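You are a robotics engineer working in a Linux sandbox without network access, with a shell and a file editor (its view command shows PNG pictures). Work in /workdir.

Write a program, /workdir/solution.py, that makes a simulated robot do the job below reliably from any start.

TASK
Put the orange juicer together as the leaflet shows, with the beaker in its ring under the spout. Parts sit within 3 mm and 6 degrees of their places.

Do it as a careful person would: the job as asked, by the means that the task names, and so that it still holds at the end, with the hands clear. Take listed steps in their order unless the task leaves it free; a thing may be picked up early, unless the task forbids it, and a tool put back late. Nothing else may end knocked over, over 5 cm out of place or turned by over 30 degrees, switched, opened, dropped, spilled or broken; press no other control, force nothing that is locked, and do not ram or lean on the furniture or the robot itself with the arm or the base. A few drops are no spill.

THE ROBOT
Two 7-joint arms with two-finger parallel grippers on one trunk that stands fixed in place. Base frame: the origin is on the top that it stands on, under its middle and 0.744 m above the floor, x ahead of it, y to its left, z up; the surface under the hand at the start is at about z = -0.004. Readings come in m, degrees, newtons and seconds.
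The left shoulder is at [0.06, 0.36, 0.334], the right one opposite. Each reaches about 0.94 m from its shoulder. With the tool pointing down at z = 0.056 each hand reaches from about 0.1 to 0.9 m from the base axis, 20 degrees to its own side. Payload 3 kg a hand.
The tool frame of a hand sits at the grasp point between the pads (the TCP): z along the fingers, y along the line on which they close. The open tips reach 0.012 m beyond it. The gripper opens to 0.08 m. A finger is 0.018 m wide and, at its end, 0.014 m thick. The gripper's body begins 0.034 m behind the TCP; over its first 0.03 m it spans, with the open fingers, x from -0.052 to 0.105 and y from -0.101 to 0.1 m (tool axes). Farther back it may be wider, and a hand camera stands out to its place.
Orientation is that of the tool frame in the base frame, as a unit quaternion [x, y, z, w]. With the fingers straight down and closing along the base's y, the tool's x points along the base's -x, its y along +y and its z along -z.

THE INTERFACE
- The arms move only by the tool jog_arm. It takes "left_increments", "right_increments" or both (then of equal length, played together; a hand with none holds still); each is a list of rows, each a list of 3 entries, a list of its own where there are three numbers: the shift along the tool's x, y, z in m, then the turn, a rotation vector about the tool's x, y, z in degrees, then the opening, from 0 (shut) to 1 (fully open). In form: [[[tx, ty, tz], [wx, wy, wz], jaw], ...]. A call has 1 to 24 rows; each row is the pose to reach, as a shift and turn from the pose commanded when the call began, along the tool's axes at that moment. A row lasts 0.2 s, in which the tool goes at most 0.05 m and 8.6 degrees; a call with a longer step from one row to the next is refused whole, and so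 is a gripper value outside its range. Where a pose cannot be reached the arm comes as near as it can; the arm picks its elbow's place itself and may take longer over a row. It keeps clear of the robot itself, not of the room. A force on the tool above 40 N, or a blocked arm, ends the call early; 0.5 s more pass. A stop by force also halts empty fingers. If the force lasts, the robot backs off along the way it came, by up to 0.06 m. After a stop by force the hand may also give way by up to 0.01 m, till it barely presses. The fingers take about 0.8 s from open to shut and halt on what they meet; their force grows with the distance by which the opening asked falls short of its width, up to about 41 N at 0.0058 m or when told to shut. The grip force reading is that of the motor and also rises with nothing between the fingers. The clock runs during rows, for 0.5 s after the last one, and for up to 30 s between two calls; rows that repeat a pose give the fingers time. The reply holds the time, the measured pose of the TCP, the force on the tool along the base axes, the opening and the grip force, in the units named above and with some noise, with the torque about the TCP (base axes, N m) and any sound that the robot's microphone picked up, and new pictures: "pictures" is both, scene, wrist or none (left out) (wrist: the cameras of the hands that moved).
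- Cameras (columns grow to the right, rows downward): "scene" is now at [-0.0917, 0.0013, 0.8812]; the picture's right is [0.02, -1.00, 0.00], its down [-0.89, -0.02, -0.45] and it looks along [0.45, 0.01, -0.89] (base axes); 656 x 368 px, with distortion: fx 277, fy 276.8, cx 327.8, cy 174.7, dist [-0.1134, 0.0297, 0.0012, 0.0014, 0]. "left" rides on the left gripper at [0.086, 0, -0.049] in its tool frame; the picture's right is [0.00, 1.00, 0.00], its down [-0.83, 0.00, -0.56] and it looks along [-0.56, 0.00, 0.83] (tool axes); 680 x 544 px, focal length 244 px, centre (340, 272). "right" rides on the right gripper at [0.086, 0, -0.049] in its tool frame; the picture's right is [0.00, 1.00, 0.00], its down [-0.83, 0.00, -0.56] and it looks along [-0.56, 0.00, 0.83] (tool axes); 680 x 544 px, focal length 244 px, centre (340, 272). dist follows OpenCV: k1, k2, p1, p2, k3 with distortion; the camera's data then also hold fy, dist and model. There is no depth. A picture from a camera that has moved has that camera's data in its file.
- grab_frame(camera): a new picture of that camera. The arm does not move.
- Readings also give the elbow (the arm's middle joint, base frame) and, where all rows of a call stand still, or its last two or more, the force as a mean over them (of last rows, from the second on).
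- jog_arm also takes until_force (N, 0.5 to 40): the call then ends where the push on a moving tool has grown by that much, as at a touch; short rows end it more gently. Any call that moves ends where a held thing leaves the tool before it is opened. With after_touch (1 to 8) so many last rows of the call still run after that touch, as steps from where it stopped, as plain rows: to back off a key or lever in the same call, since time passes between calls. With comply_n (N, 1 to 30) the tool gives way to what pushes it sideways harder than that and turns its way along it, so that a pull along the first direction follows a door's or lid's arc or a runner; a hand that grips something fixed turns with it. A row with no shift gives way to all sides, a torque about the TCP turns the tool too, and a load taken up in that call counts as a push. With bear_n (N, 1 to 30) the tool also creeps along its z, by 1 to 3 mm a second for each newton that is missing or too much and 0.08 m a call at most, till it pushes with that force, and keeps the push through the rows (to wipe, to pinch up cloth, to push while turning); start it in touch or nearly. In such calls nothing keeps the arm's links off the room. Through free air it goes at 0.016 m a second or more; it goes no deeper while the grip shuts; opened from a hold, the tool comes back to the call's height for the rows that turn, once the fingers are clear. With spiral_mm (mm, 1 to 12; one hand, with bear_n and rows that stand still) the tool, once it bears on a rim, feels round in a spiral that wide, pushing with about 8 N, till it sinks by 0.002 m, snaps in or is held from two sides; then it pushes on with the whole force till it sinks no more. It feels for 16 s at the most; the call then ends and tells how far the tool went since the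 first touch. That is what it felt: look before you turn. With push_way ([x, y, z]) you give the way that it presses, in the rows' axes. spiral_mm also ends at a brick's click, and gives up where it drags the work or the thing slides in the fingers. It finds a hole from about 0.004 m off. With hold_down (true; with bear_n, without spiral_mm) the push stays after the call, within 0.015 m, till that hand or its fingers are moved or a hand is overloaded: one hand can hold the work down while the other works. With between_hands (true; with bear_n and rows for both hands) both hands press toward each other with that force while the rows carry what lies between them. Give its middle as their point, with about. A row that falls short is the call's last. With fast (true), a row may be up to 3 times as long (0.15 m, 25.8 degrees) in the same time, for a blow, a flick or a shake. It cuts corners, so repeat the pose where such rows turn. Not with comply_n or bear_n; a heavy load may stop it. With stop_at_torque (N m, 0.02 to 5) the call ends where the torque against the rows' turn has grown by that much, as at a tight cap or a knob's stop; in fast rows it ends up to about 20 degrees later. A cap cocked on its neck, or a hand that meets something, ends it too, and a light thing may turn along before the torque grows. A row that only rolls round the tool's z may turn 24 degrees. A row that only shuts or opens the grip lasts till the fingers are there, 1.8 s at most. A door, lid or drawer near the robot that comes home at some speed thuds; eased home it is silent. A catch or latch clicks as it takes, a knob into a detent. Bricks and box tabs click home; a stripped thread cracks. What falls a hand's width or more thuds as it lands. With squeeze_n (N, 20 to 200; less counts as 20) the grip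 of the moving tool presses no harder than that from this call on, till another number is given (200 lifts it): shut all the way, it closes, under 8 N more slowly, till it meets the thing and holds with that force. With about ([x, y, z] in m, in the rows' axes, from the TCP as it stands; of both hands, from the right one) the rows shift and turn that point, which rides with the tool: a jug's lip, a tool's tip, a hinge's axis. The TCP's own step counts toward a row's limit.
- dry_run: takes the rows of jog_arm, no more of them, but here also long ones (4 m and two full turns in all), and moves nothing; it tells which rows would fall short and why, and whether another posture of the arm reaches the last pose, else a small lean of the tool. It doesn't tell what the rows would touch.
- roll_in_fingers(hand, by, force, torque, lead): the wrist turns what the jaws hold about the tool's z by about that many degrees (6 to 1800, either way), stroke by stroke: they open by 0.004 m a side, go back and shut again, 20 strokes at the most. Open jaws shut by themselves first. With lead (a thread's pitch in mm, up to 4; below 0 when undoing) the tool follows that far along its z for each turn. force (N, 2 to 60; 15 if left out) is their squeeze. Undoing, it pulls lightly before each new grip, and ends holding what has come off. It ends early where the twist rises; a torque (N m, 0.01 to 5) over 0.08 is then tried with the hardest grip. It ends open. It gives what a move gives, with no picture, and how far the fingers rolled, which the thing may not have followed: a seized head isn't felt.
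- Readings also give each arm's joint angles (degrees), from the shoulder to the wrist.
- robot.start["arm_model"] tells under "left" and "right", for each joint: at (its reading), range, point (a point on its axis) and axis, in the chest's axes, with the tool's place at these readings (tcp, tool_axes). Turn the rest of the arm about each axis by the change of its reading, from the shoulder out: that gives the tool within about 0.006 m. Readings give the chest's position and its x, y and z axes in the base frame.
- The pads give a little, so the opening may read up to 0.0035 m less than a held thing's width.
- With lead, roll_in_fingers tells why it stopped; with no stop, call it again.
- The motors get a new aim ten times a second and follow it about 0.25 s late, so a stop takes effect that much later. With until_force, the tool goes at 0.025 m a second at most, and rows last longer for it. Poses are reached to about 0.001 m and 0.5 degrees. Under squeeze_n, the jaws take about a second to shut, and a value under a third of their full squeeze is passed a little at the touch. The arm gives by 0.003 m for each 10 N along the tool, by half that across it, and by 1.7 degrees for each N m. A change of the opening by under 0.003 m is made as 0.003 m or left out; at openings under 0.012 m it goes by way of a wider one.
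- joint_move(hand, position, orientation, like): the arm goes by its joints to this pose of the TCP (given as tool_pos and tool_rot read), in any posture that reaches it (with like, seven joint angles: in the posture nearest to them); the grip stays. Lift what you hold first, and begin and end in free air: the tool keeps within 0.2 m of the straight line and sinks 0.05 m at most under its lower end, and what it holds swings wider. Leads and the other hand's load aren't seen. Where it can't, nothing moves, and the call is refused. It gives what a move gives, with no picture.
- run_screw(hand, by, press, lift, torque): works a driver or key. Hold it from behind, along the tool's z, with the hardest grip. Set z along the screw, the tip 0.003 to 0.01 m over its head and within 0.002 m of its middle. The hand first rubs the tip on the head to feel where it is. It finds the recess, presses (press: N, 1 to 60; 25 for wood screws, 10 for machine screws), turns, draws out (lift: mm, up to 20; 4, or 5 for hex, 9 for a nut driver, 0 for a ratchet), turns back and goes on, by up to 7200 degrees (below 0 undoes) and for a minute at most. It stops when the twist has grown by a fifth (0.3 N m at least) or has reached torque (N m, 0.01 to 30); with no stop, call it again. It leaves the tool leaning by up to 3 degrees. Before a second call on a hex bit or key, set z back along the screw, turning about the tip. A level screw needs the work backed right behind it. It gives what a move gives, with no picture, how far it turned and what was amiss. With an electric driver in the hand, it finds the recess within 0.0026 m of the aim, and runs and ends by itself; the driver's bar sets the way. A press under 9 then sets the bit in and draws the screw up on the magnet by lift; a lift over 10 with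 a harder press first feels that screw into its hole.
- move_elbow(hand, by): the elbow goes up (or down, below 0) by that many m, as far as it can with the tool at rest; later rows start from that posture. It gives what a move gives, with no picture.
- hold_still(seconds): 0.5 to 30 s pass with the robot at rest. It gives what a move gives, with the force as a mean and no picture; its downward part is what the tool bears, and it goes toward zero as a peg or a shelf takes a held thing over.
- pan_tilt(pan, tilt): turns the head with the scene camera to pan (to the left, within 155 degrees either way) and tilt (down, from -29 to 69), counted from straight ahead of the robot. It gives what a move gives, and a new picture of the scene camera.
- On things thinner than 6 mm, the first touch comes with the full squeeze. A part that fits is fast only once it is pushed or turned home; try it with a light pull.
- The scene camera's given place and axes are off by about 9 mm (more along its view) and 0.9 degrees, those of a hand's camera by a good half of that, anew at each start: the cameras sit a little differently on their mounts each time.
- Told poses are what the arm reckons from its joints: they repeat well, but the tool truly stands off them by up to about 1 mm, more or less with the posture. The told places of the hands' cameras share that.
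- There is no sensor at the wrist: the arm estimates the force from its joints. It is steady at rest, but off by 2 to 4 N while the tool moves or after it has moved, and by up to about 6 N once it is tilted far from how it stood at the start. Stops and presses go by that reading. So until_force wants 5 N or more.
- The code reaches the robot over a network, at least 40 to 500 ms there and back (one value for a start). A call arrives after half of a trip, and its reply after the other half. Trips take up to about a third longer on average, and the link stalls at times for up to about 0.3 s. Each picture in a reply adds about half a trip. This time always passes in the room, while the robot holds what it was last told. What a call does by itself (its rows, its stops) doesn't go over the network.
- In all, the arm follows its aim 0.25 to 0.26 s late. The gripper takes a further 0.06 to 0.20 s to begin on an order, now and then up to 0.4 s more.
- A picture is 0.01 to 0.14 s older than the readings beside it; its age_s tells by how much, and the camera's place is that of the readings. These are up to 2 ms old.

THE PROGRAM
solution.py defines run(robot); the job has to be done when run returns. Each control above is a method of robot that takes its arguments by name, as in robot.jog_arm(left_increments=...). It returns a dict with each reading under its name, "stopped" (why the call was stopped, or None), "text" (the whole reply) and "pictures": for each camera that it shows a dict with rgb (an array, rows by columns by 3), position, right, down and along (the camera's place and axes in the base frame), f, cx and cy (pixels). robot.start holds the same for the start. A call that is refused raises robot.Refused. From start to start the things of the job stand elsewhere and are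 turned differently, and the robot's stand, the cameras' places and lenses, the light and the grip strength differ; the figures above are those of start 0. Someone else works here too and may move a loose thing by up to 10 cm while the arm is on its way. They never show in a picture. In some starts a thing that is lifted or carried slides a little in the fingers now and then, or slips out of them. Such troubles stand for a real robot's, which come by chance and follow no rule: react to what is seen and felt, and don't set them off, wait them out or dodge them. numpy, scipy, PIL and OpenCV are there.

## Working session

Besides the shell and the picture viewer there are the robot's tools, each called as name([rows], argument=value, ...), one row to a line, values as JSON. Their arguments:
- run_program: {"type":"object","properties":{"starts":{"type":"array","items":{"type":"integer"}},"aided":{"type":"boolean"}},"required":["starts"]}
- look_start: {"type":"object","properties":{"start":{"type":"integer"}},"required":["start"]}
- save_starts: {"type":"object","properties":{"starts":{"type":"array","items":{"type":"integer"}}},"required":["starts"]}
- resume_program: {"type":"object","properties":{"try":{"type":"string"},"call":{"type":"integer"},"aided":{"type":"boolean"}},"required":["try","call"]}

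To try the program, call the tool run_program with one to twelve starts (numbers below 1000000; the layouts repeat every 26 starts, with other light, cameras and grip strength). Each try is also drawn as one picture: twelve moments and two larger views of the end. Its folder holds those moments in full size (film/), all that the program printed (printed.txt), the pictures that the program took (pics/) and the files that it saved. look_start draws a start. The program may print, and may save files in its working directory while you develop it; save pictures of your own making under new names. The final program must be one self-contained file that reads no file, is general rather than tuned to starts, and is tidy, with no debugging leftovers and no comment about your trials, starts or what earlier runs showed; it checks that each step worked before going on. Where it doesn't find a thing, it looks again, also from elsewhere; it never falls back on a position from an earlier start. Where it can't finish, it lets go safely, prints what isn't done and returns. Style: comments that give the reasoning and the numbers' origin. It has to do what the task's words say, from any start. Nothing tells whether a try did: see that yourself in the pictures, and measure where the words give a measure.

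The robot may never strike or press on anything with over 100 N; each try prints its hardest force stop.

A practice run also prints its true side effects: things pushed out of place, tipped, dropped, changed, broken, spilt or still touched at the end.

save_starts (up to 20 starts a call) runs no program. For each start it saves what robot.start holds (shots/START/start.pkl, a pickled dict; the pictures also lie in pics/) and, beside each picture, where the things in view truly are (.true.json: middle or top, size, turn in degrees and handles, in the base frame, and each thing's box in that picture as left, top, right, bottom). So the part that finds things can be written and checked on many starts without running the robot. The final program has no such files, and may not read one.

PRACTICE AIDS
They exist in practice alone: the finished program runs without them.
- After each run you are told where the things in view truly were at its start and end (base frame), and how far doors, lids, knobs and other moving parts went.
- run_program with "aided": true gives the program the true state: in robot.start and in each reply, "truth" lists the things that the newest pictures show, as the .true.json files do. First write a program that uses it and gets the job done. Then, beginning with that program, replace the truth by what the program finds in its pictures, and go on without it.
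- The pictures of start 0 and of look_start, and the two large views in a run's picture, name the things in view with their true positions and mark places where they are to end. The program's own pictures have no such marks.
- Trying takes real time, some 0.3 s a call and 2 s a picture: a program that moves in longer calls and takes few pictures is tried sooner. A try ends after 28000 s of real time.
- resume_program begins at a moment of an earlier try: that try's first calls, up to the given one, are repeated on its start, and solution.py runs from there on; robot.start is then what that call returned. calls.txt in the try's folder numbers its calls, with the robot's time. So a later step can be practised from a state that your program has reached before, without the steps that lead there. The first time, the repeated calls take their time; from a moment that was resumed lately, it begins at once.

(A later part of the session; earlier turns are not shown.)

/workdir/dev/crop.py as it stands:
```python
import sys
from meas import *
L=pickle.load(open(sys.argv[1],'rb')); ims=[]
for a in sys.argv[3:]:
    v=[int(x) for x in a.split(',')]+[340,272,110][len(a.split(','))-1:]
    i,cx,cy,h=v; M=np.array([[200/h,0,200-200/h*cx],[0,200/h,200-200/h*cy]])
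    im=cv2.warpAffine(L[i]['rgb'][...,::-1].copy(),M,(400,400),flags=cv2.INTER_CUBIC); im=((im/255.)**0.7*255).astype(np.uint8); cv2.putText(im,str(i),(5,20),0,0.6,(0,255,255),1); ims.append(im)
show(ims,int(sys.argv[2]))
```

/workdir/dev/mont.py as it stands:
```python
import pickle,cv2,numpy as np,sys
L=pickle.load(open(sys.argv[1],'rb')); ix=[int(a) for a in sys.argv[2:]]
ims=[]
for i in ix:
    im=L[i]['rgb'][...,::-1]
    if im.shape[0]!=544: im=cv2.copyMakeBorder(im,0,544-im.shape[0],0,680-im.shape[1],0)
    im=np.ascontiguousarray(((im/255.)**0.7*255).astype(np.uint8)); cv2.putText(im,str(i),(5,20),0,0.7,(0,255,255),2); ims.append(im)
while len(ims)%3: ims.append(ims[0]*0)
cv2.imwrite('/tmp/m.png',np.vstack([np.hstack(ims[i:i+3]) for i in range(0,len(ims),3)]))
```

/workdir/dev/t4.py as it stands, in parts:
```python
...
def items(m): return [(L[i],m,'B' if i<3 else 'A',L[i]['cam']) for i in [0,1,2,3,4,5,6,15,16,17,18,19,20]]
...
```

```bash
cd /workdir/dev && cat pfit.py t4.py; python3 -c "
import pickle
L=pickle.load(open('log13.pkl','rb'))
print(len(L), L[0].keys())
for i,e in enumerate(L): print(i,e.get('tag'),end='; ')
L=pickle.load(open('../runs/016_start28/log.pkl','rb'))
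print(L[1].keys()); print({k:v for k,v in L[1].items() if k not in ('pic','rgb','truth')}); print(L[0]['truth'])
"
```

```text
from meas import *
def circ(r,z,cx=0,cy=0,n=72,a0=0,a1=360):
    a=np.radians(np.linspace(a0,a1,n,endpoint=False)); return np.c_[cx+r*np.cos(a),cy+r*np.sin(a),np.full(n,z)],np.c_[-np.sin(a),np.cos(a),0*a]
def seg(a,b,n=8):
    a,b=np.array(a,float),np.array(b,float); t=np.linspace(0.12,0.88,n)[:,None]; return a+t*(b-a),np.tile((b-a)/np.linalg.norm(b-a),(n,1))
def cat(l): return np.vstack([a[0] for a in l]),np.vstack([a[1] for a in l])
def poly(pts,n=5): return cat([seg(pts[i],pts[(i+1)%len(pts)],n) for i in range(len(pts))])
def hexa(af,z,n=4,rot=0): a=np.radians(30+rot+60*np.arange(6)); return poly(np.c_[af/3**.5*np.cos(a),af/3**.5*np.sin(a),0*a+z],n)
def sil(z,r,C,n=10):
    zz=np.linspace(z[0],z[-1],n+2)[1:-1]; rr=np.interp(zz,z,r); s=(np.interp(zz+1e-4,z,r)-np.interp(zz-1e-4,z,r))/2e-4
    d=np.arccos(np.clip((rr+s*(C[2]-zz))/np.hypot(*C[:2]),-1,1)); ph=np.arctan2(C[1],C[0]); o=[]
    for k in(1,-1):
        a=ph+k*d; o.append((np.c_[rr*np.cos(a),rr*np.sin(a),zz],np.c_[-np.sin(a),np.cos(a),0*a]*0.3*k+np.c_[s*np.cos(a),s*np.sin(a),1+0*a]))
    return cat(o)
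def hidden(P,C,discs,win=None):
    h=np.zeros(len(P),bool)
    for z,r in discs:
        t=(z-P[:,2])/(C[2]-P[:,2]); X=P[:,:2]+t[:,None]*(C[:2]-P[:,:2]); h|=(z>P[:,2]+1e-4)&(np.hypot(*X.T)<r)
    return h
def through(P,C,z,r):
    t=(z-P[:,2])/(C[2]-P[:,2]); X=P[:,:2]+t[:,None]*(C[:2]-P[:,:2]); return np.hypot(*X.T)<r
def facing(P,C,c=(0,0)): return ((P[:,:2]-c)*(C[:2]-P[:,:2])).sum(1)>0
def img(p):
    if '_f' not in p: p['_f']=cv2.GaussianBlur(p['rgb'].astype(np.float32),(0,0),0.6)
    return p['_f']
def fingermask(u): return (u[:,0]>3)&(u[:,0]<676)&(u[:,1]>3)&(u[:,1]<495)&~((u[:,1]>345)&(np.abs(u[:,0]-340)>80)&(np.abs(u[:,0]-340)<180+(u[:,1]-345)))
def search(p,u,n,w,sign=None):
    s=np.arange(-w-1,w+1.01,0.25); t=np.c_[-n[:,1],n[:,0]]; v=0
    for k in(-1,0,1):
        g=(u[:,None]+s[None,:,None]*n[:,None]+k*t[:,None]).astype(np.float32); v=v+cv2.remap(img(p),g[...,0],g[...,1],cv2.INTER_CUBIC)/3
    d=(v[:,4:]-v[:,:-4]); s=s[2:-2]
    m=np.linalg.norm(d,axis=2) if sign is None else np.maximum(d@np.array(sign,float),0)
    pk=(m[:,1:-1]>m[:,:-2])&(m[:,1:-1]>=m[:,2:]); sc=np.where(pk,np.sqrt(m[:,1:-1])*np.exp(-0.5*(s[1:-1]/(0.7*w))**2),0)
    i=sc.argmax(1)+1; r=np.arange(len(u)); a,b,c=m[r,i-1],m[r,i],m[r,i+1]
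    return s[i]+0.25*0.5*(a-c)/np.minimum(a-2*b+c,-1e-6),np.where(sc.max(1)>0,b,0)
def fit(items,par,free,ws=(8,5,3,2,1.5,1.5),prior={},verbose=True):
    """items: (pic, model(par,C)->[(name,P,T,vis,sign)], pose key, cam key). par in mm/deg."""
    par={k:np.array(v,float) for k,v in par.items()}
    def pack(): return np.concatenate([par[k].ravel() for k in free])
    def unpack(x):
        i=0
        for k in free: n=par[k].size; par[k]=x[i:i+n].reshape(par[k].shape); i+=n
    def curves(it):
        p,model,pk,ck=it; ps=par[pk]; R=Rz(ps[3]); o=ps[:3]
        if len(ps)>4: R=Rot.from_rotvec([ps[4],ps[5],0],degrees=True).as_matrix()@R
        c=cam(p,par[ck])[0]*1000; out=[]
        for name,P,T,vis,sign in model(par,(c-o)@R):
            W=(P@R.T+o)/1000; u=proj(p,W,par[ck]); t=proj(p,W+T@R.T*1e-4,par[ck])-u; t/=np.linalg.norm(t,axis=1)[:,None]
            out.append((name,u,np.c_[-t[:,1],t[:,0]],vis&fingermask(u),sign))
        return out
    for w in ws:
        obs=[]
        for it in items:
            o=[]
            for name,u,n,vis,sign in curves(it):
                d,m=search(it[0],u,n,w,sign); o.append((u+d[:,None]*n,n,vis*(m>3)*np.minimum(m/15,1)**.5))
            obs.append(o)
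        def res(x,split=False):
            unpack(x); r=[((((c[1]-o[0])*o[1]).sum(1)*o[2])[o[2]>0],c[0],k) for k,(it,ob) in enumerate(zip(items,obs)) for c,o in zip(curves(it),ob)]
            if split: return r
            return np.concatenate([a[0] for a in r]+[((par[k]-np.array(m))/np.array(s)).ravel()*0.3 for k,(m,s) in prior.items()])
        x0=pack(); o=least_squares(lambda d:res(x0+d),0*x0,loss='cauchy',f_scale=max(0.3,w/5),max_nfev=8,diff_step=None,x_scale=1.0); x=x0+o.x; unpack(x)
    if verbose:
        sd=np.sqrt(np.diag(np.linalg.pinv(o.jac.T@o.jac)))*0.3; i=0
        for k in free: n=par[k].size; print(k,par[k].round(2),'+-',sd[i:i+n].round(2)); i+=n
        r=res(x,True)
        print({nm:(len(v:=np.concatenate([a[0] for a in r if a[1]==nm])),round(float(np.median(np.abs(v))),2) if len(v) else None) for nm in dict.fromkeys(a[1] for a in r)})
        print([round(float(np.median(np.abs(np.concatenate([a[0] for a in r if a[2]==k]+[[0]])))),2) for k in range(len(items))])
    ims=[]
    for it in items:
        cs=curves(it); U=np.vstack([c[1][c[3]] for c in cs]+[[[340,272]]][:int(not any(c[3].any() for c in cs))]); c0=(U.min(0)+U.max(0))/2; s=min(440/np.ptp(U,axis=0).max(),6)
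        M=np.array([[s,0,250-s*c0[0]],[0,s,250-s*c0[1]]]); im=cv2.warpAffine(it[0]['rgb'][...,::-1].copy(),M,(500,500),flags=cv2.INTER_CUBIC); im=((im/255.)**0.65*255).astype(np.uint8)
        for u in U: cv2.circle(im,tuple(np.round((u*s+M[:,2])*8).astype(int)),8,(0,255,0),-1,cv2.LINE_AA,3)
        ims.append(im)
    return par,ims
from pfit import *
L=pickle.load(open('/workdir/runs/006_start22/log.pkl','rb'))
def base(g,C,full=True):
    body=[(z,r) for z,r in zip(np.linspace(6,g['zd'],10),np.linspace(64,57,10))]+[(g['zd'],g['rd'])]
    o=[]
    def add(n,c,vis=None,sign=None): o.append((n,c[0],c[1],np.ones(len(c[0]),bool) if vis is None else vis,sign))
    fork=lambda P:through(P+[0,68,0],C+[0,68,0],100,22)
    c=circ(g['ro'],g['zr'],0,-g['dr']); add('ro',c,~hidden(c[0],C,body)&~fork(c[0])&~facing(c[0],C,(0,-g['dr'])))
    c=circ(g['ri'],g['zr'],0,-g['dr']); add('ri',c,~hidden(c[0],C,body)&~fork(c[0])&facing(c[0],C,(0,-g['dr'])))
    c=circ(g['rd'],g['zd'],a0=-65,a1=245,n=100); add('disc',c,~facing(c[0],C))
    if full:
        c=circ(g['rb'],116,n=40); add('boss',c)
        add('hex',hexa(g['af'],116))
        c=circ(g['ro'],g['zp'],0,-g['dr']); add('rof',c,~hidden(c[0],C,body)&~fork(c[0])&facing(c[0],C,(0,-g['dr'])))
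        c=circ(g['ri'],g['zp'],0,-g['dr']); add('rif',c,~hidden(c[0],C,body)&~fork(c[0])&~facing(c[0],C,(0,-g['dr'])))
        c=circ(g['rb'],g['zt'],n=40); add('bossf',c,facing(c[0],C))
    return o
R=Rz(-94); o=np.array([228,-49,-1])+R@[0,40,0]
R=Rz(-92); o2=np.array([309,3,-1])+R@[0,40,0]
par=dict(A=[*o,-94],B=[*o2,-92],left=np.zeros(6),right=np.zeros(6),ro=33,ri=28,zr=9,dr=106,rd=58,zd=99,rb=14,af=13,zp=6,zt=100)
def items(m): return [(L[i],m,'B' if i<3 else 'A',L[i]['cam']) for i in [0,1,2,3,4,5,6,15,16,17,18,19,20]]
par,ims=fit(items(lambda g,C:base(g,C,False)),par,['left','right'],ws=(16,12,8))
par,ims=fit(items(lambda g,C:base(g,C,False)),par,['left','right','A','B','ro','ri','dr','rd','zd'],ws=(6,4,3))
par,ims=fit(items(base),par,list(par),ws=(4,3,2,1.5),prior={'zp':(6,0.01)})
pickle.dump(par,open('c22.pkl','wb'))
show([ims[i] for i in (0,3,4,6,7,9,10,12)],4)
75 dict_keys(['position', 'right', 'down', 'along', 'f', 'cx', 'cy', 'fy', 'dist', 'model', 'age_s', 'rgb', 'tag', 'cam', 'stopped', 'time', 'left_tool_pos', 'left_tool_rot', 'left_force', 'left_wrist_torque', 'left_grip_width', 'left_grasp_force', 'left_joint angles', 'left_elbow', 'right_tool_pos', 'right_tool_rot', 'right_force', 'right_wrist_torque', 'right_grip_width', 'right_grasp_force', 'right_joint angles', 'right_elbow', 'chest position', 'chest axes', 'head pan, tilt', 'truth', 'arm_model', 'left_mean force', 'right_mean force', 'taken'])
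0 scene; 1 juice beaker hover; 2 juice beaker low; 3 juice beaker open; 4 juice beaker held; 5 juice beaker over; 6 juice beaker near; 7 juice beaker touch; 8 juice beaker left; 9 juice beaker scene; 10 drive spindle hover; 11 drive spindle low; 12 drive spindle open; 13 drive spindle held; 14 drive spindle -100; 15 drive spindle over; 16 drive spindle near; 17 drive spindle touch; 18 drive spindle twisted; 19 drive spindle left; 20 drive spindle scene; 21 juicer bowl hover; 22 juicer bowl low; 23 juicer bowl open; 24 juicer bowl held; 25 juicer bowl over; 26 juicer bowl near; 27 juicer bowl touch; 28 juicer bowl left; 29 juicer bowl scene; 30 s0; 31 scene; 32 pulp strainer hover; 33 pulp strainer low; 34 pulp strainer open; 35 pulp strainer held; 36 pulp strainer -50; 37 pulp strainer -100; 38 pulp strainer over; 39 pulp strainer near; 40 pulp strainer touch; 41 pulp strainer left; 42 pulp strainer scene; 43 s0; 44 scene; 45 lemon cone hover; 46 lemon cone low; 47 lemon cone open; 48 lemon cone held; 49 lemon cone over; 50 lemon cone near; 51 lemon cone touch; 52 lemon cone twisted; 53 lemon cone left; 54 lemon cone scene; 55 orange cone hover; 56 orange cone low; 57 orange cone open; 58 orange cone held; 59 orange cone over; 60 orange cone near; 61 orange cone touch; 62 orange cone left; 63 orange cone scene; 64 dust cover hover; 65 dust cover low; 66 dust cover open; 67 dust cover held; 68 dust cover -50; 69 dust cover -100; 70 dust cover over; 71 dust cover near; 72 dust cover touch; 73 dust cover left; 74 dust cover scene; dict_keys(['position', 'right', 'down', 'along', 'f', 'cx', 'cy', 'age_s', 'rgb', 'tag', 'cam', 'stopped', 'time', 'left_tool_pos', 'left_tool_rot', 'left_force', 'left_wrist_torque', 'left_grip_width', 'left_grasp_force', 'left_joint angles', 'left_elbow',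 'right_tool_pos', 'right_tool_rot', 'right_force', 'right_wrist_torque', 'right_grip_width', 'right_grasp_force', 'right_joint angles', 'right_elbow', 'chest position', 'chest axes', 'head pan, tilt', 'truth', 'arm_model', 'left_mean force', 'right_mean force', 'taken'])
{'position': array([0.3699, 0.0547, 0.3734]), 'right': array([-1.    , -0.0022, -0.0025]), 'down': array([-0.003 ,  0.9135,  0.407 ]), 'along': array([ 0.0014,  0.407 , -0.9135]), 'f': 244.5, 'cx': 340.0, 'cy': 272.0, 'age_s': 0.028, 'tag': 'survey', 'cam': 'left', 'stopped': None, 'time': 38.5, 'left_tool_pos': [0.3702, 0.1303, 0.3099], 'left_tool_rot': [0.705, -0.703, 0.063, 0.063], 'left_force': [0.6, 1.8, 0.1], 'left_wrist_torque': [-0.27, -0.03, 0.06], 'left_grip_width': 0.08, 'left_grasp_force': 0.1, 'left_joint angles': [7.8, -33.1, 24.7, 152.6, 27.0, 55.8, 104.8], 'left_elbow': [-0.0529, 0.341, 0.6401], 'right_tool_pos': [-0.2552, -0.7353, 0.3048], 'right_tool_rot': [0.906, 0.423, 0.001, 0.001], 'right_force': [-2.0, -1.7, 0.4], 'right_wrist_torque': [-0.19, -0.25, -0.15], 'right_grip_width': 0.08, 'right_grasp_force': 0.1, 'right_joint angles': [-128.3, -8.0, -1.7, 131.9, -0.2, 56.1, 0.0], 'right_elbow': [0.0351, -0.388, 0.658], 'chest position': [0.0, -0.0002, 0.334], 'chest axes': [[1.0, 0.0, 0.0], [0.0, 1.0, 0.0], [0.0, 0.0, 1.0]], 'head pan, tilt': [0.1, 62.0], 'arm_model': {'left': {'at': [3.48, -15.44, 5.69, 143.0, 1.88, 52.32, 7.76], 'range': [[-164.0, 164.0], [-99.0, 99.0], [-164.0, 164.0], [6.0, 174.0], [-164.0, 164.0], [-33.0, 179.0], [-209.0, 119.0]], 'point': [[0.06, 0.36, 0.0], [0.06, 0.36, 0.0], [-0.024, 0.3651, 0.3046], [0.0545, 0.3521, 0.3265], [0.4053, 0.3013, 0.1574], [0.4053, 0.3013, 0.1574], [0.4927, 0.2894, 0.0506]], 'axis': [[0.0, 0.0, -1.0], [0.0606, 0.9982, 0.0], [0.2658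, -0.0162, -0.9639], [0.1558, 0.9874, 0.0264], [-0.7848, 0.1075, 0.6103], [0.1361, 0.9907, 0.0005], [-0.0013, -0.0003, 1.0]], 'slides': [False, False, False, False, False, False, False], 'tcp': [0.4928, 0.2894, -0.0494], 'tool_axes': [[-1.0, 0.0012, -0.0013], [0.0012, 1.0, 0.0003], [0.0013, 0.0003, -1.0]]}, 'right': {'at': [17.49, -3.78, 5.38, 124.26, 0.43, 59.5, 22.69], 'range': [[-164.0, 164.0], [-99.0, 99.0], [-164.0, 164.0], [6.0, 174.0], [-164.0, 164.0], [-33.0, 179.0], [-209.0, 119.0]], 'point': [[0.06, -0.36, 0.0], [0.06, -0.36, 0.0], [0.0402, -0.3663, 0.3153], [0.116, -0.3342, 0.3208], [0.4598, -0.1902, 0.1969], [0.4598, -0.1902, 0.1969], [0.541, -0.1563, 0.0899]], 'axis': [[0.0, 0.0, 1.0], [-0.3005, 0.9538, 0.0], [-0.0628, -0.0198, 0.9978], [-0.3884, 0.9215, -0.0062], [0.7951, 0.3318, -0.5076], [-0.3849, 0.9229, 0.0003], [-0.0002, 0.0002, -1.0]], 'slides': [False, False, False, False, False, False, False], 'tcp': [0.5409, -0.1562, -0.0101], 'tool_axes': [[-1.0, 0.0008, 0.0002], [0.0008, 1.0, 0.0002], [-0.0002, 0.0002, -1.0]]}}, 'left_mean force': [0.56, 1.75, 0.22], 'right_mean force': [-1.97, -1.77, 0.39], 'taken': ''}
[{'name': 'juicer base', 'centre': [0.328, 0.091, 0.049], 'size': [0.132, 0.212, 0.116], 'yaw': -84.0, 'tilt': 0, 'foot_top_z': [-0.009, 0.107]}, {'name': 'juice beaker', 'centre': [0.138, 0.058, 0.028], 'size': [0.058, 0.057, 0.075], 'yaw': 127.0, 'tilt': 0, 'foot_top_z': [-0.009, 0.066]}, {'name': 'drive spindle', 'centre': [0.282, 0.223, 0.031], 'size': [0.012, 0.014, 0.07], 'yaw': -101.0, 'tilt': 0, 'foot_top_z': [-0.004, 0.066]}, {'name': 'juicer bowl', 'centre': [0.265, 0.419, 0.013], 'size': [0.137, 0.168, 0.045], 'yaw': 119.0, 'tilt': 0, 'foot_top_z': [-0.009, 0.036]}, {'name': 'pulp strainer', 'centre': [0.208, -0.184, -0.001], 'size': [0.126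, 0.126, 0.016], 'yaw': -90.0, 'tilt': 0, 'foot_top_z': [-0.009, 0.007]}, {'name': 'lemon cone', 'centre': [0.412, 0.237, 0.012], 'size': [0.054, 0.054, 0.043], 'yaw': -6.0, 'tilt': 0, 'foot_top_z': [-0.009, 0.034]}, {'name': 'orange cone', 'centre': [0.265, -0.056, 0.018], 'size': [0.058, 0.058, 0.054], 'yaw': -44.0, 'tilt': 0, 'foot_top_z': [-0.009, 0.045]}, {'name': 'dust cover', 'centre': [0.502, -0.131, 0.035], 'size': [0.138, 0.138, 0.088], 'yaw': -120.0, 'tilt': 0, 'foot_top_z': [-0.009, 0.079]}]
```

```bash
cd /workdir/dev && python3 mont.py ../runs/016_start28/log.pkl 0 1 2 3 4 5 6 7 8 && cp /tmp/m.png /tmp/m1.png && python3 mont.py log13.pkl 1 2 4 5 10 13 15 16 21 24 25 26 && cp /tmp/m.png /tmp/m2.png && python3 mont.py log13.pkl 32 35 38 41 45 48 49 53 58 64 67 70 && cp /tmp/m.png /tmp/m3.png
```

```text
(no output)
```

View /tmp/m1.png

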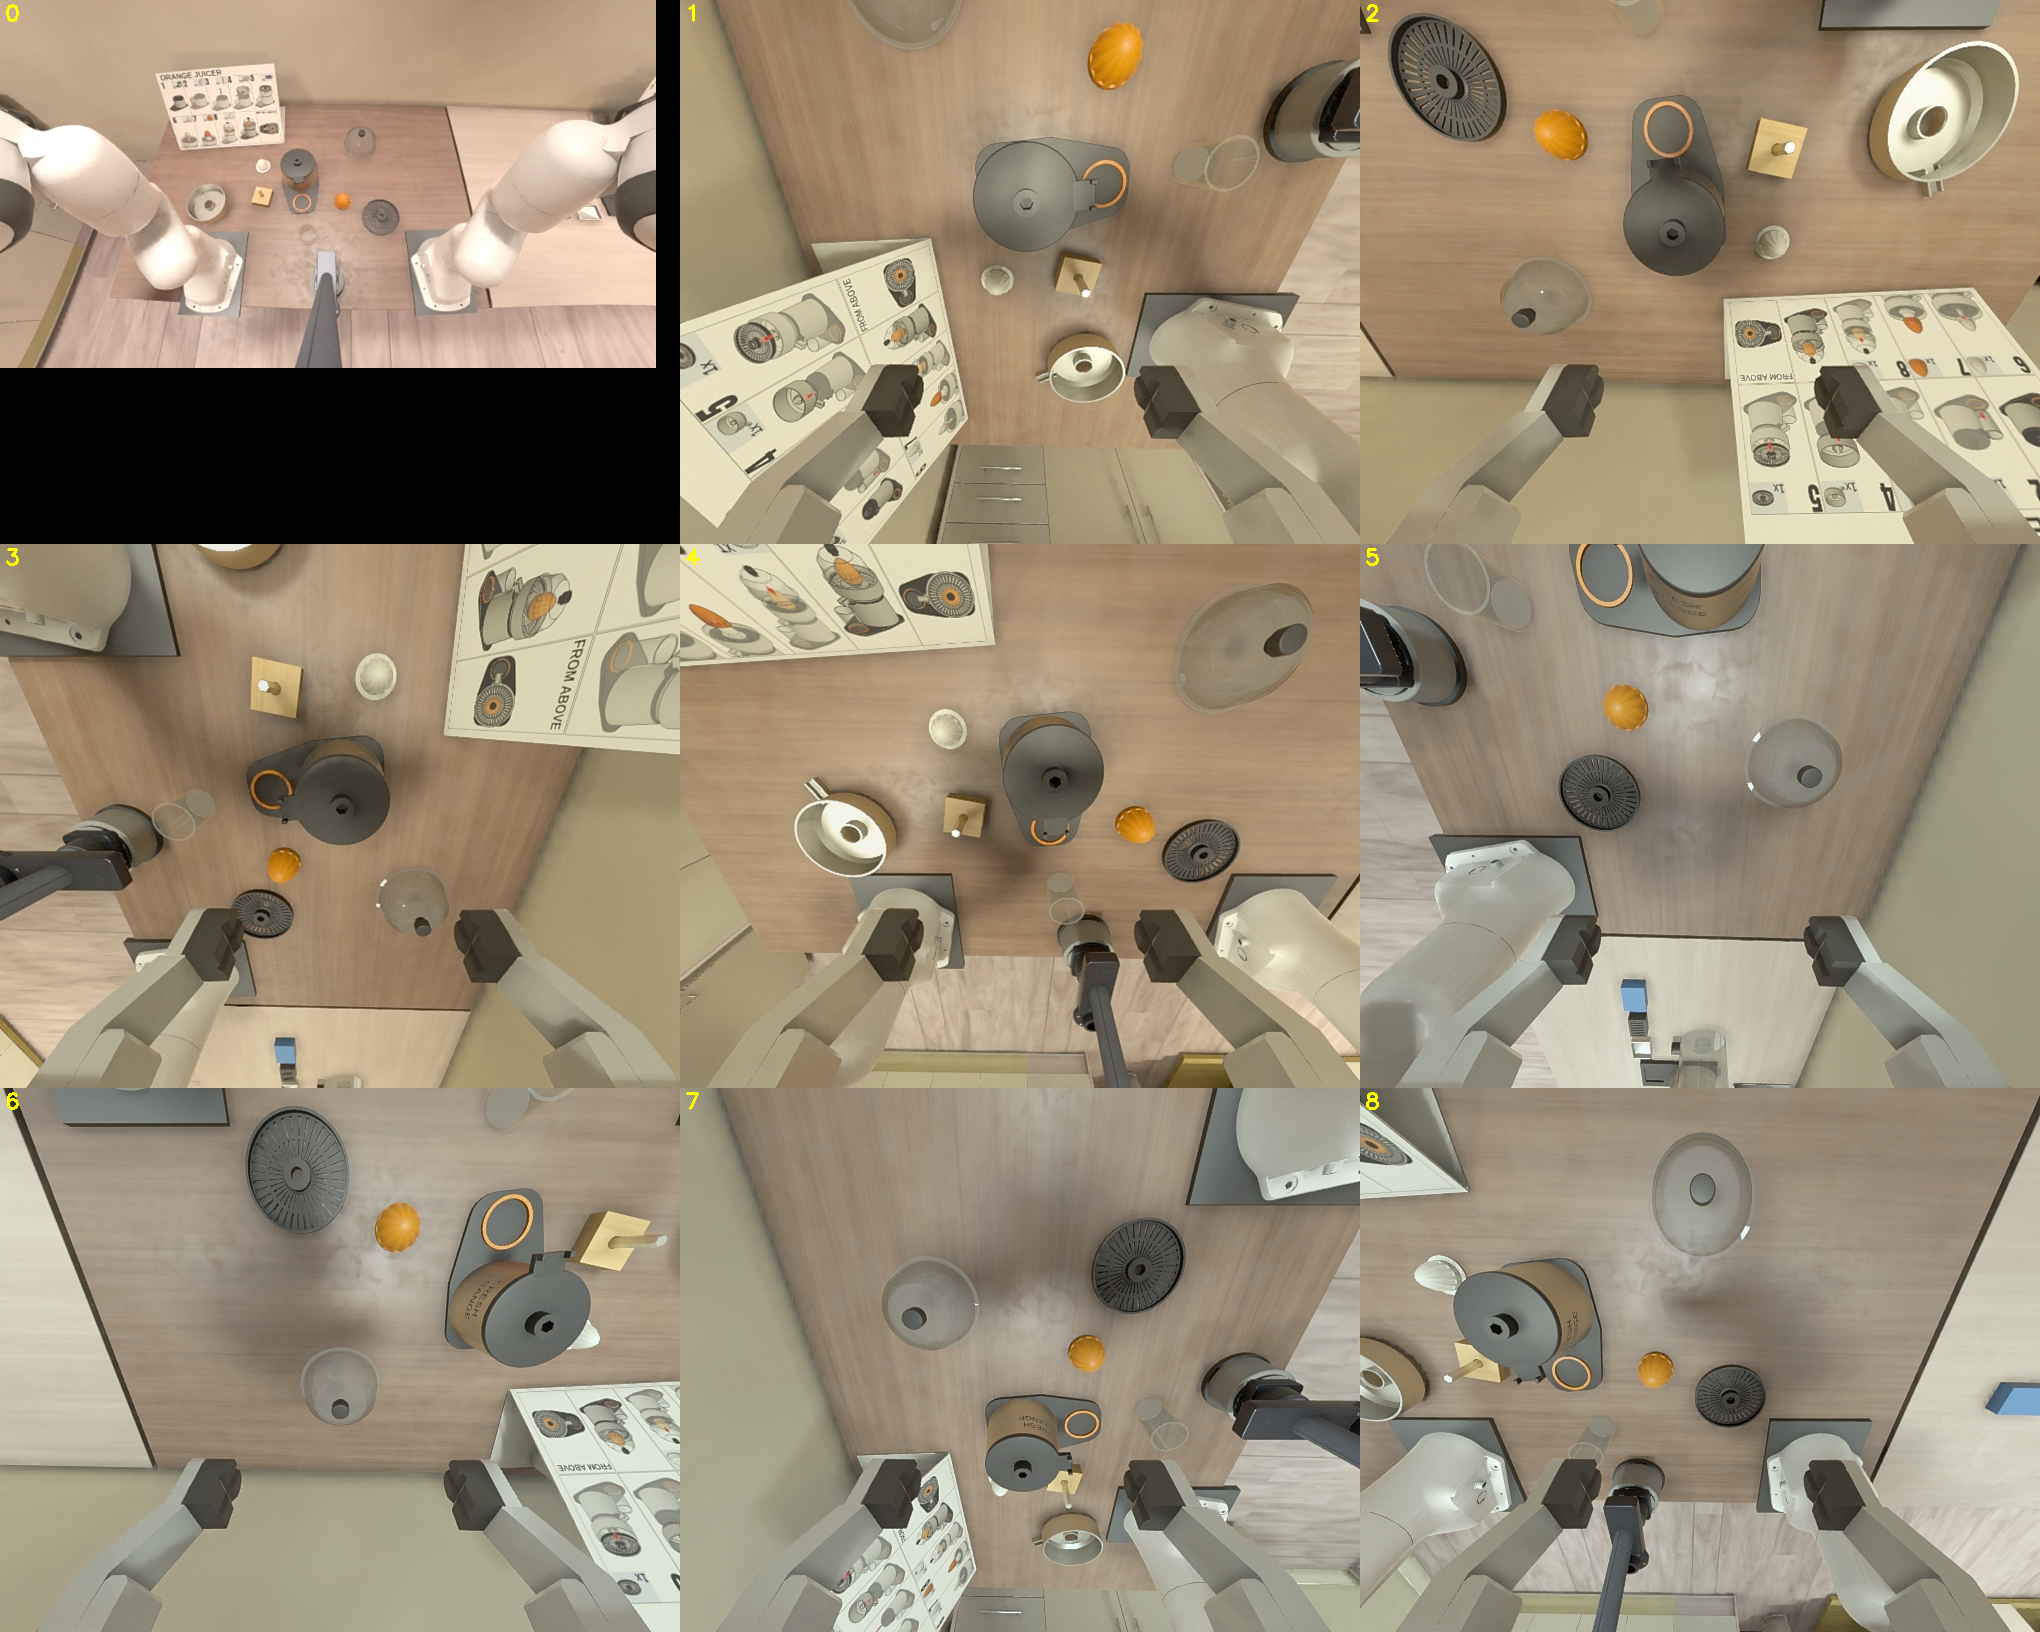

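View /tmp/m2.png

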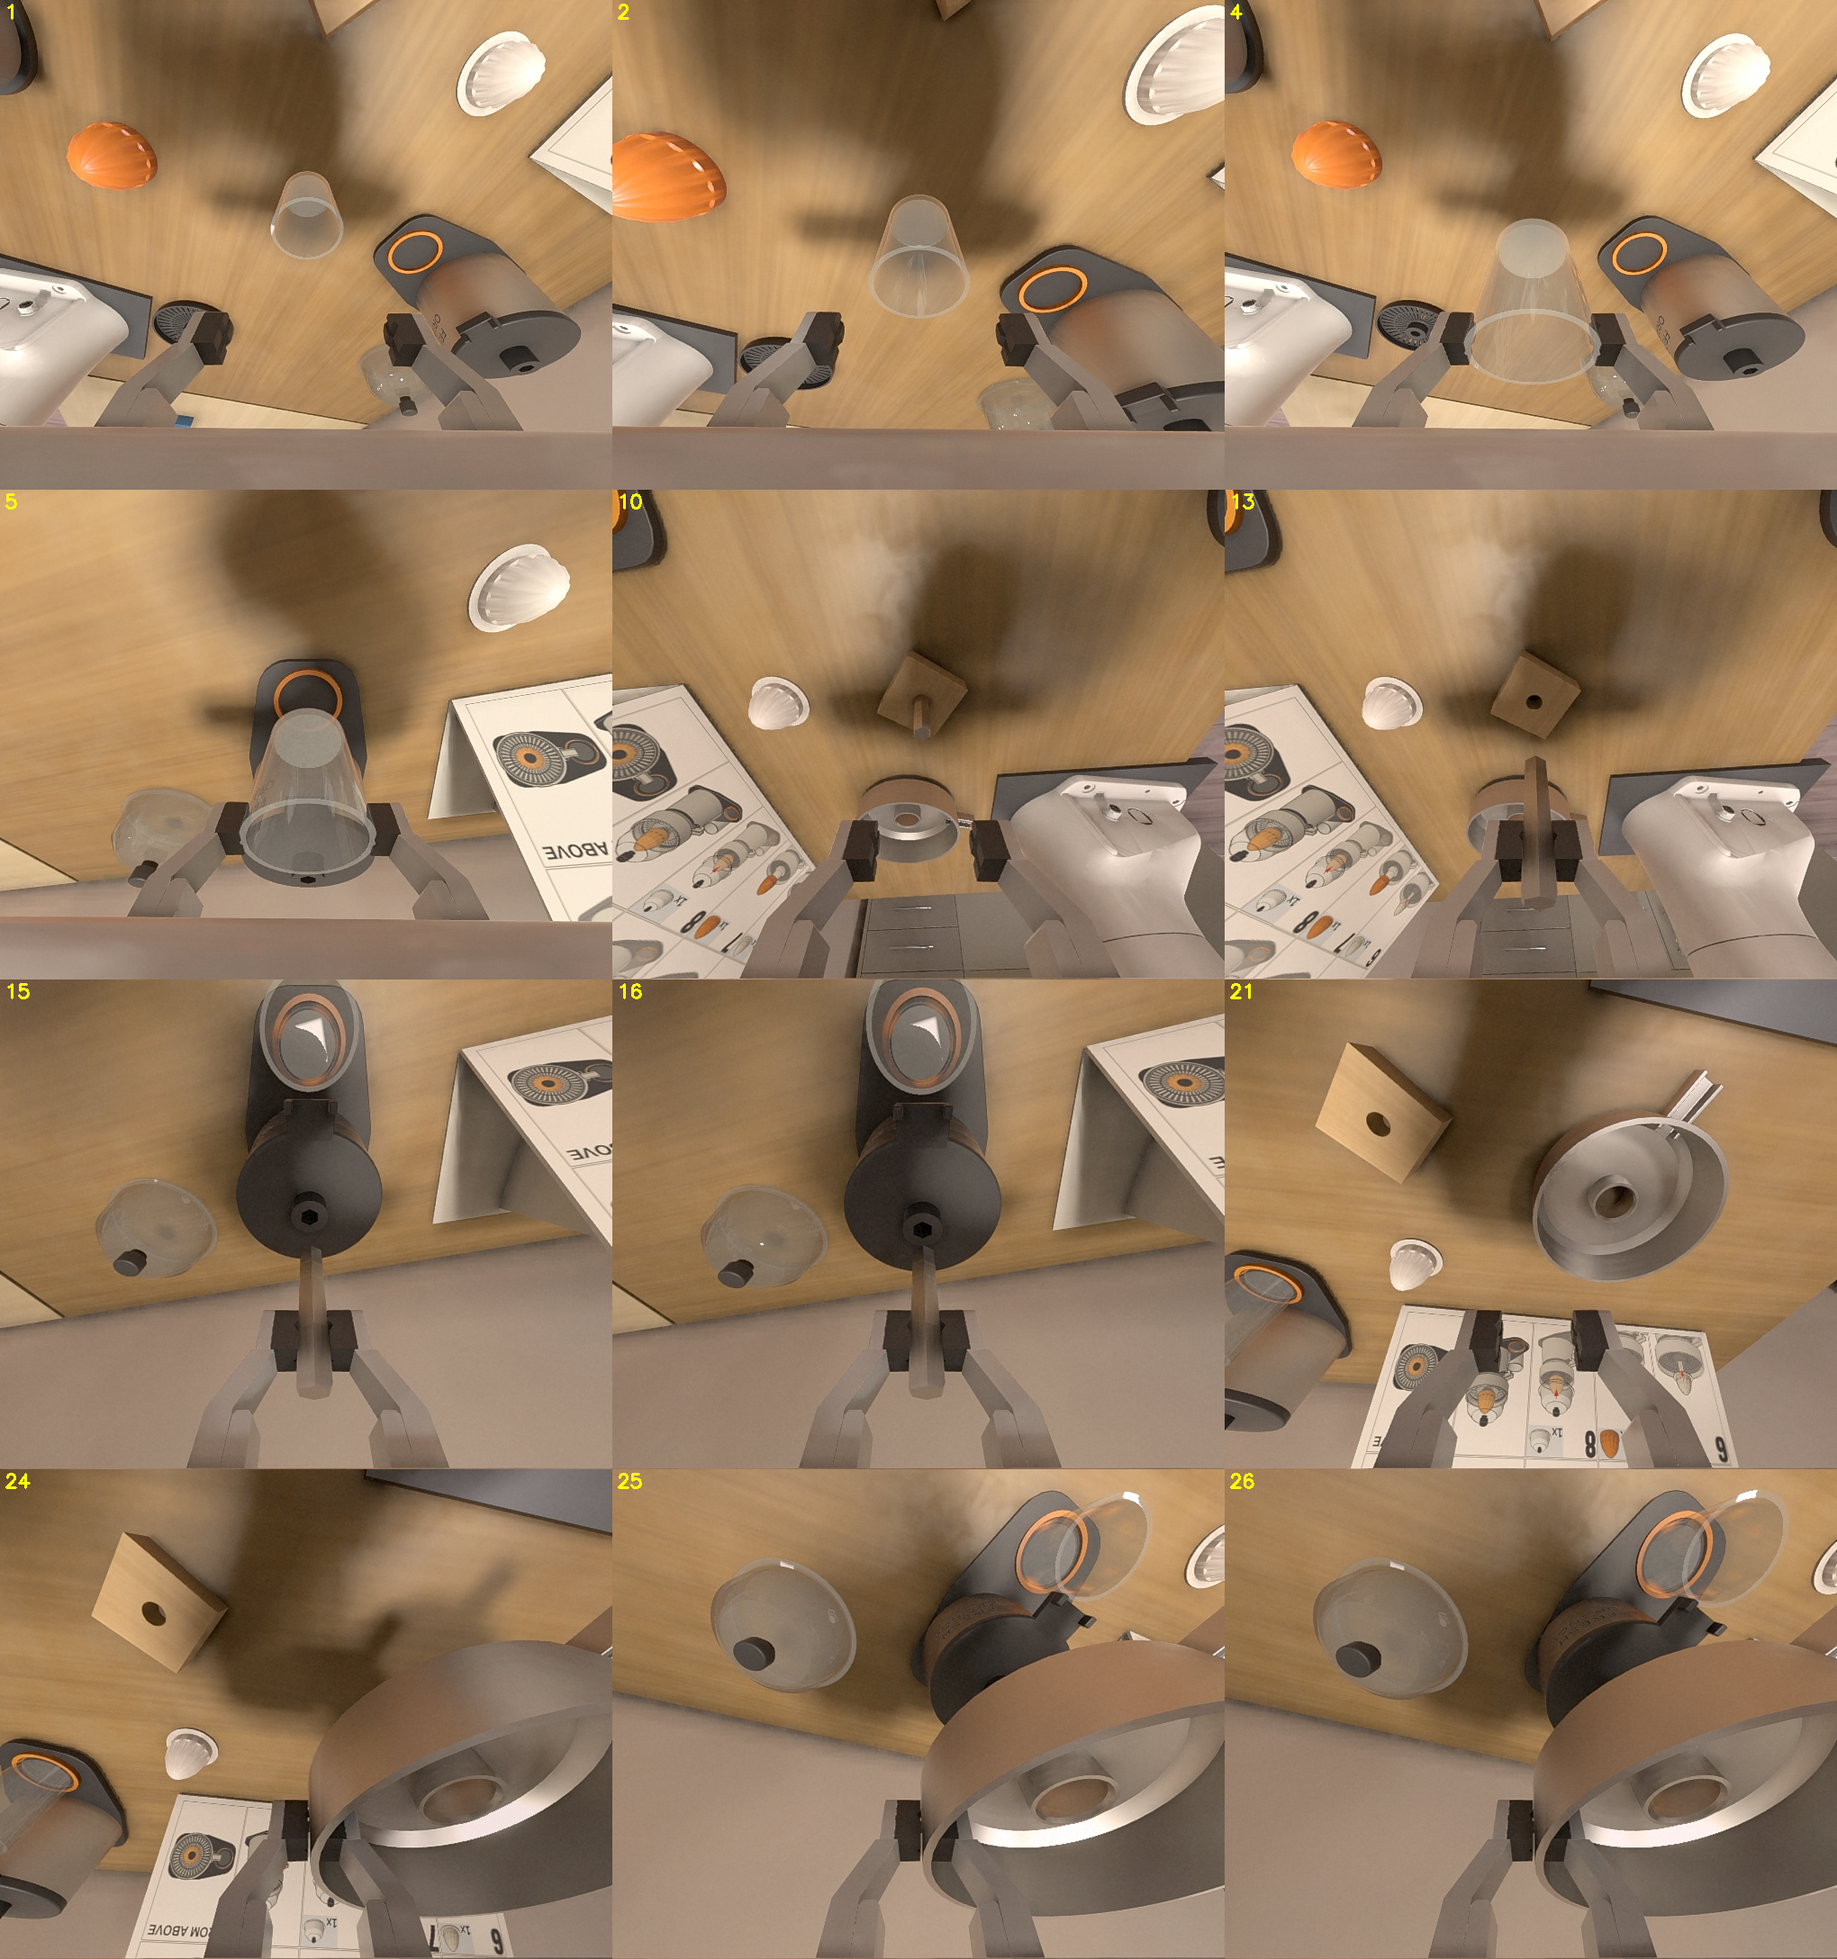

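View /tmp/m3.png

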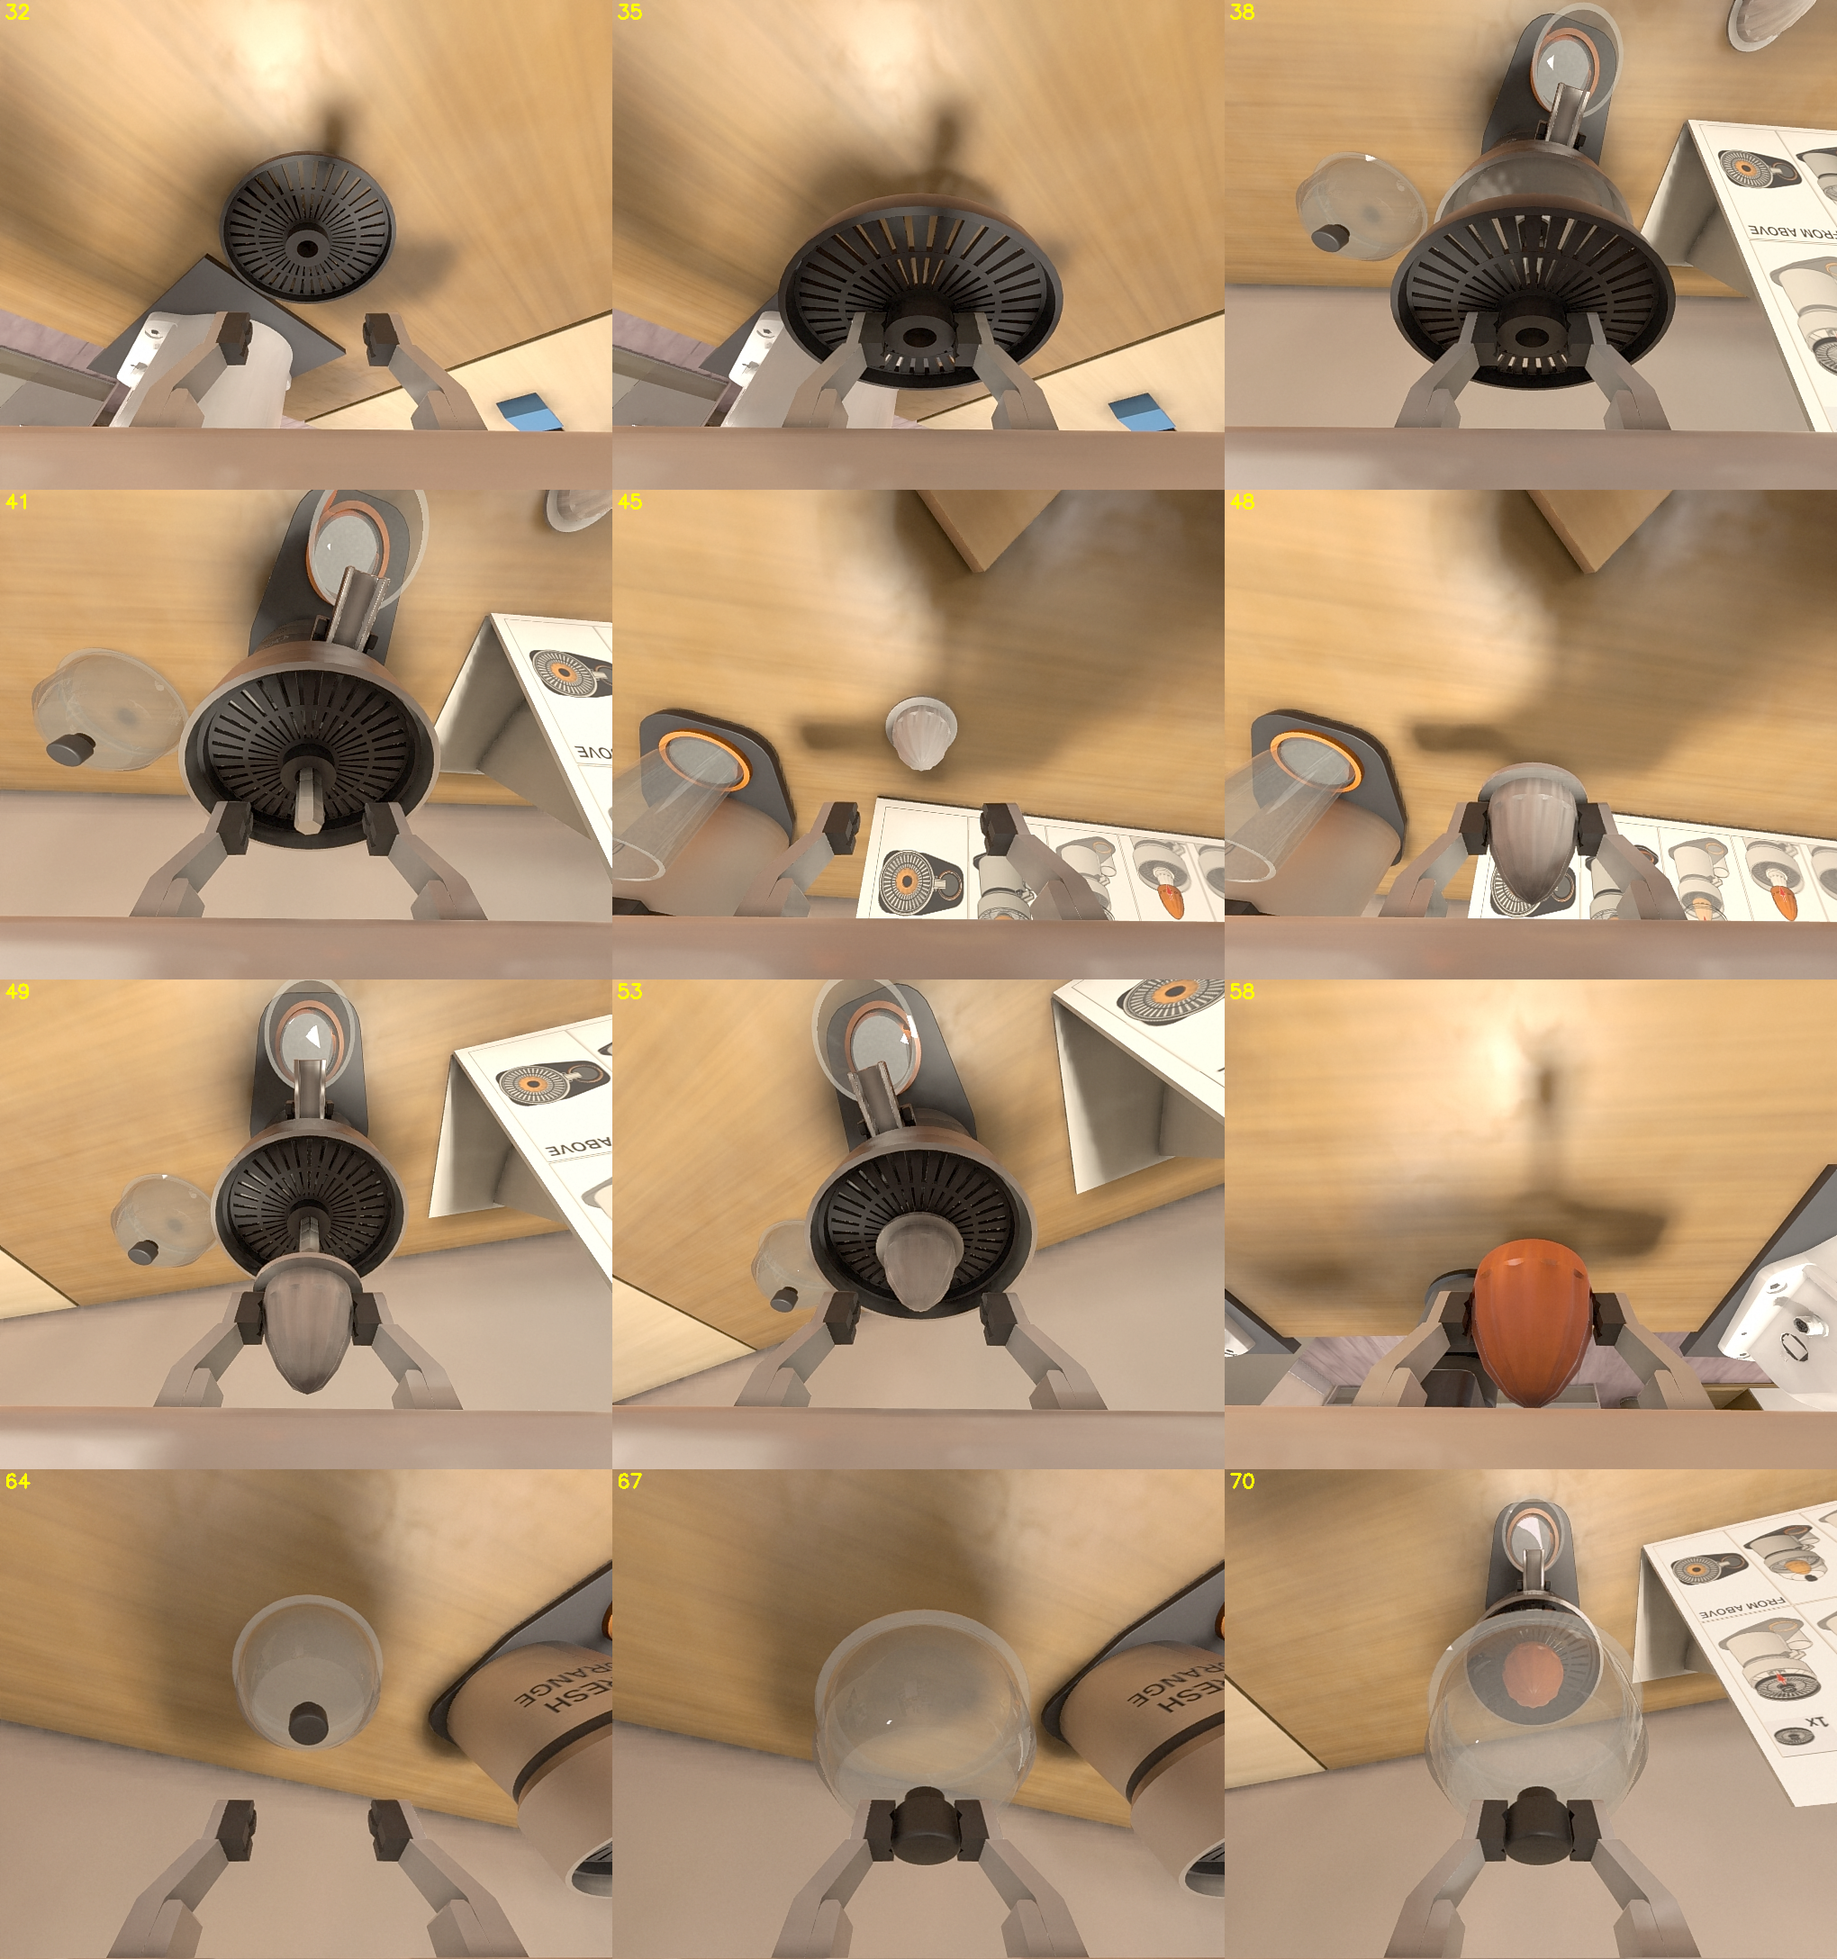

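```bash
cd /workdir/dev && python3 crop.py log13.pkl 5 4,340,330,110 22,400,270,160 28,340,300,200 21,500,150,70 27,520,230,150 33,340,290,150 36,340,272,170 37,340,272,170 68,340,272,170 69,340,272,170 66,340,330,170 47,340,380,100 57,340,370,110 4,480,320,160 12,340,390,110 && cp /tmp/m.png /tmp/m1.png
```

```text
(no output)
```

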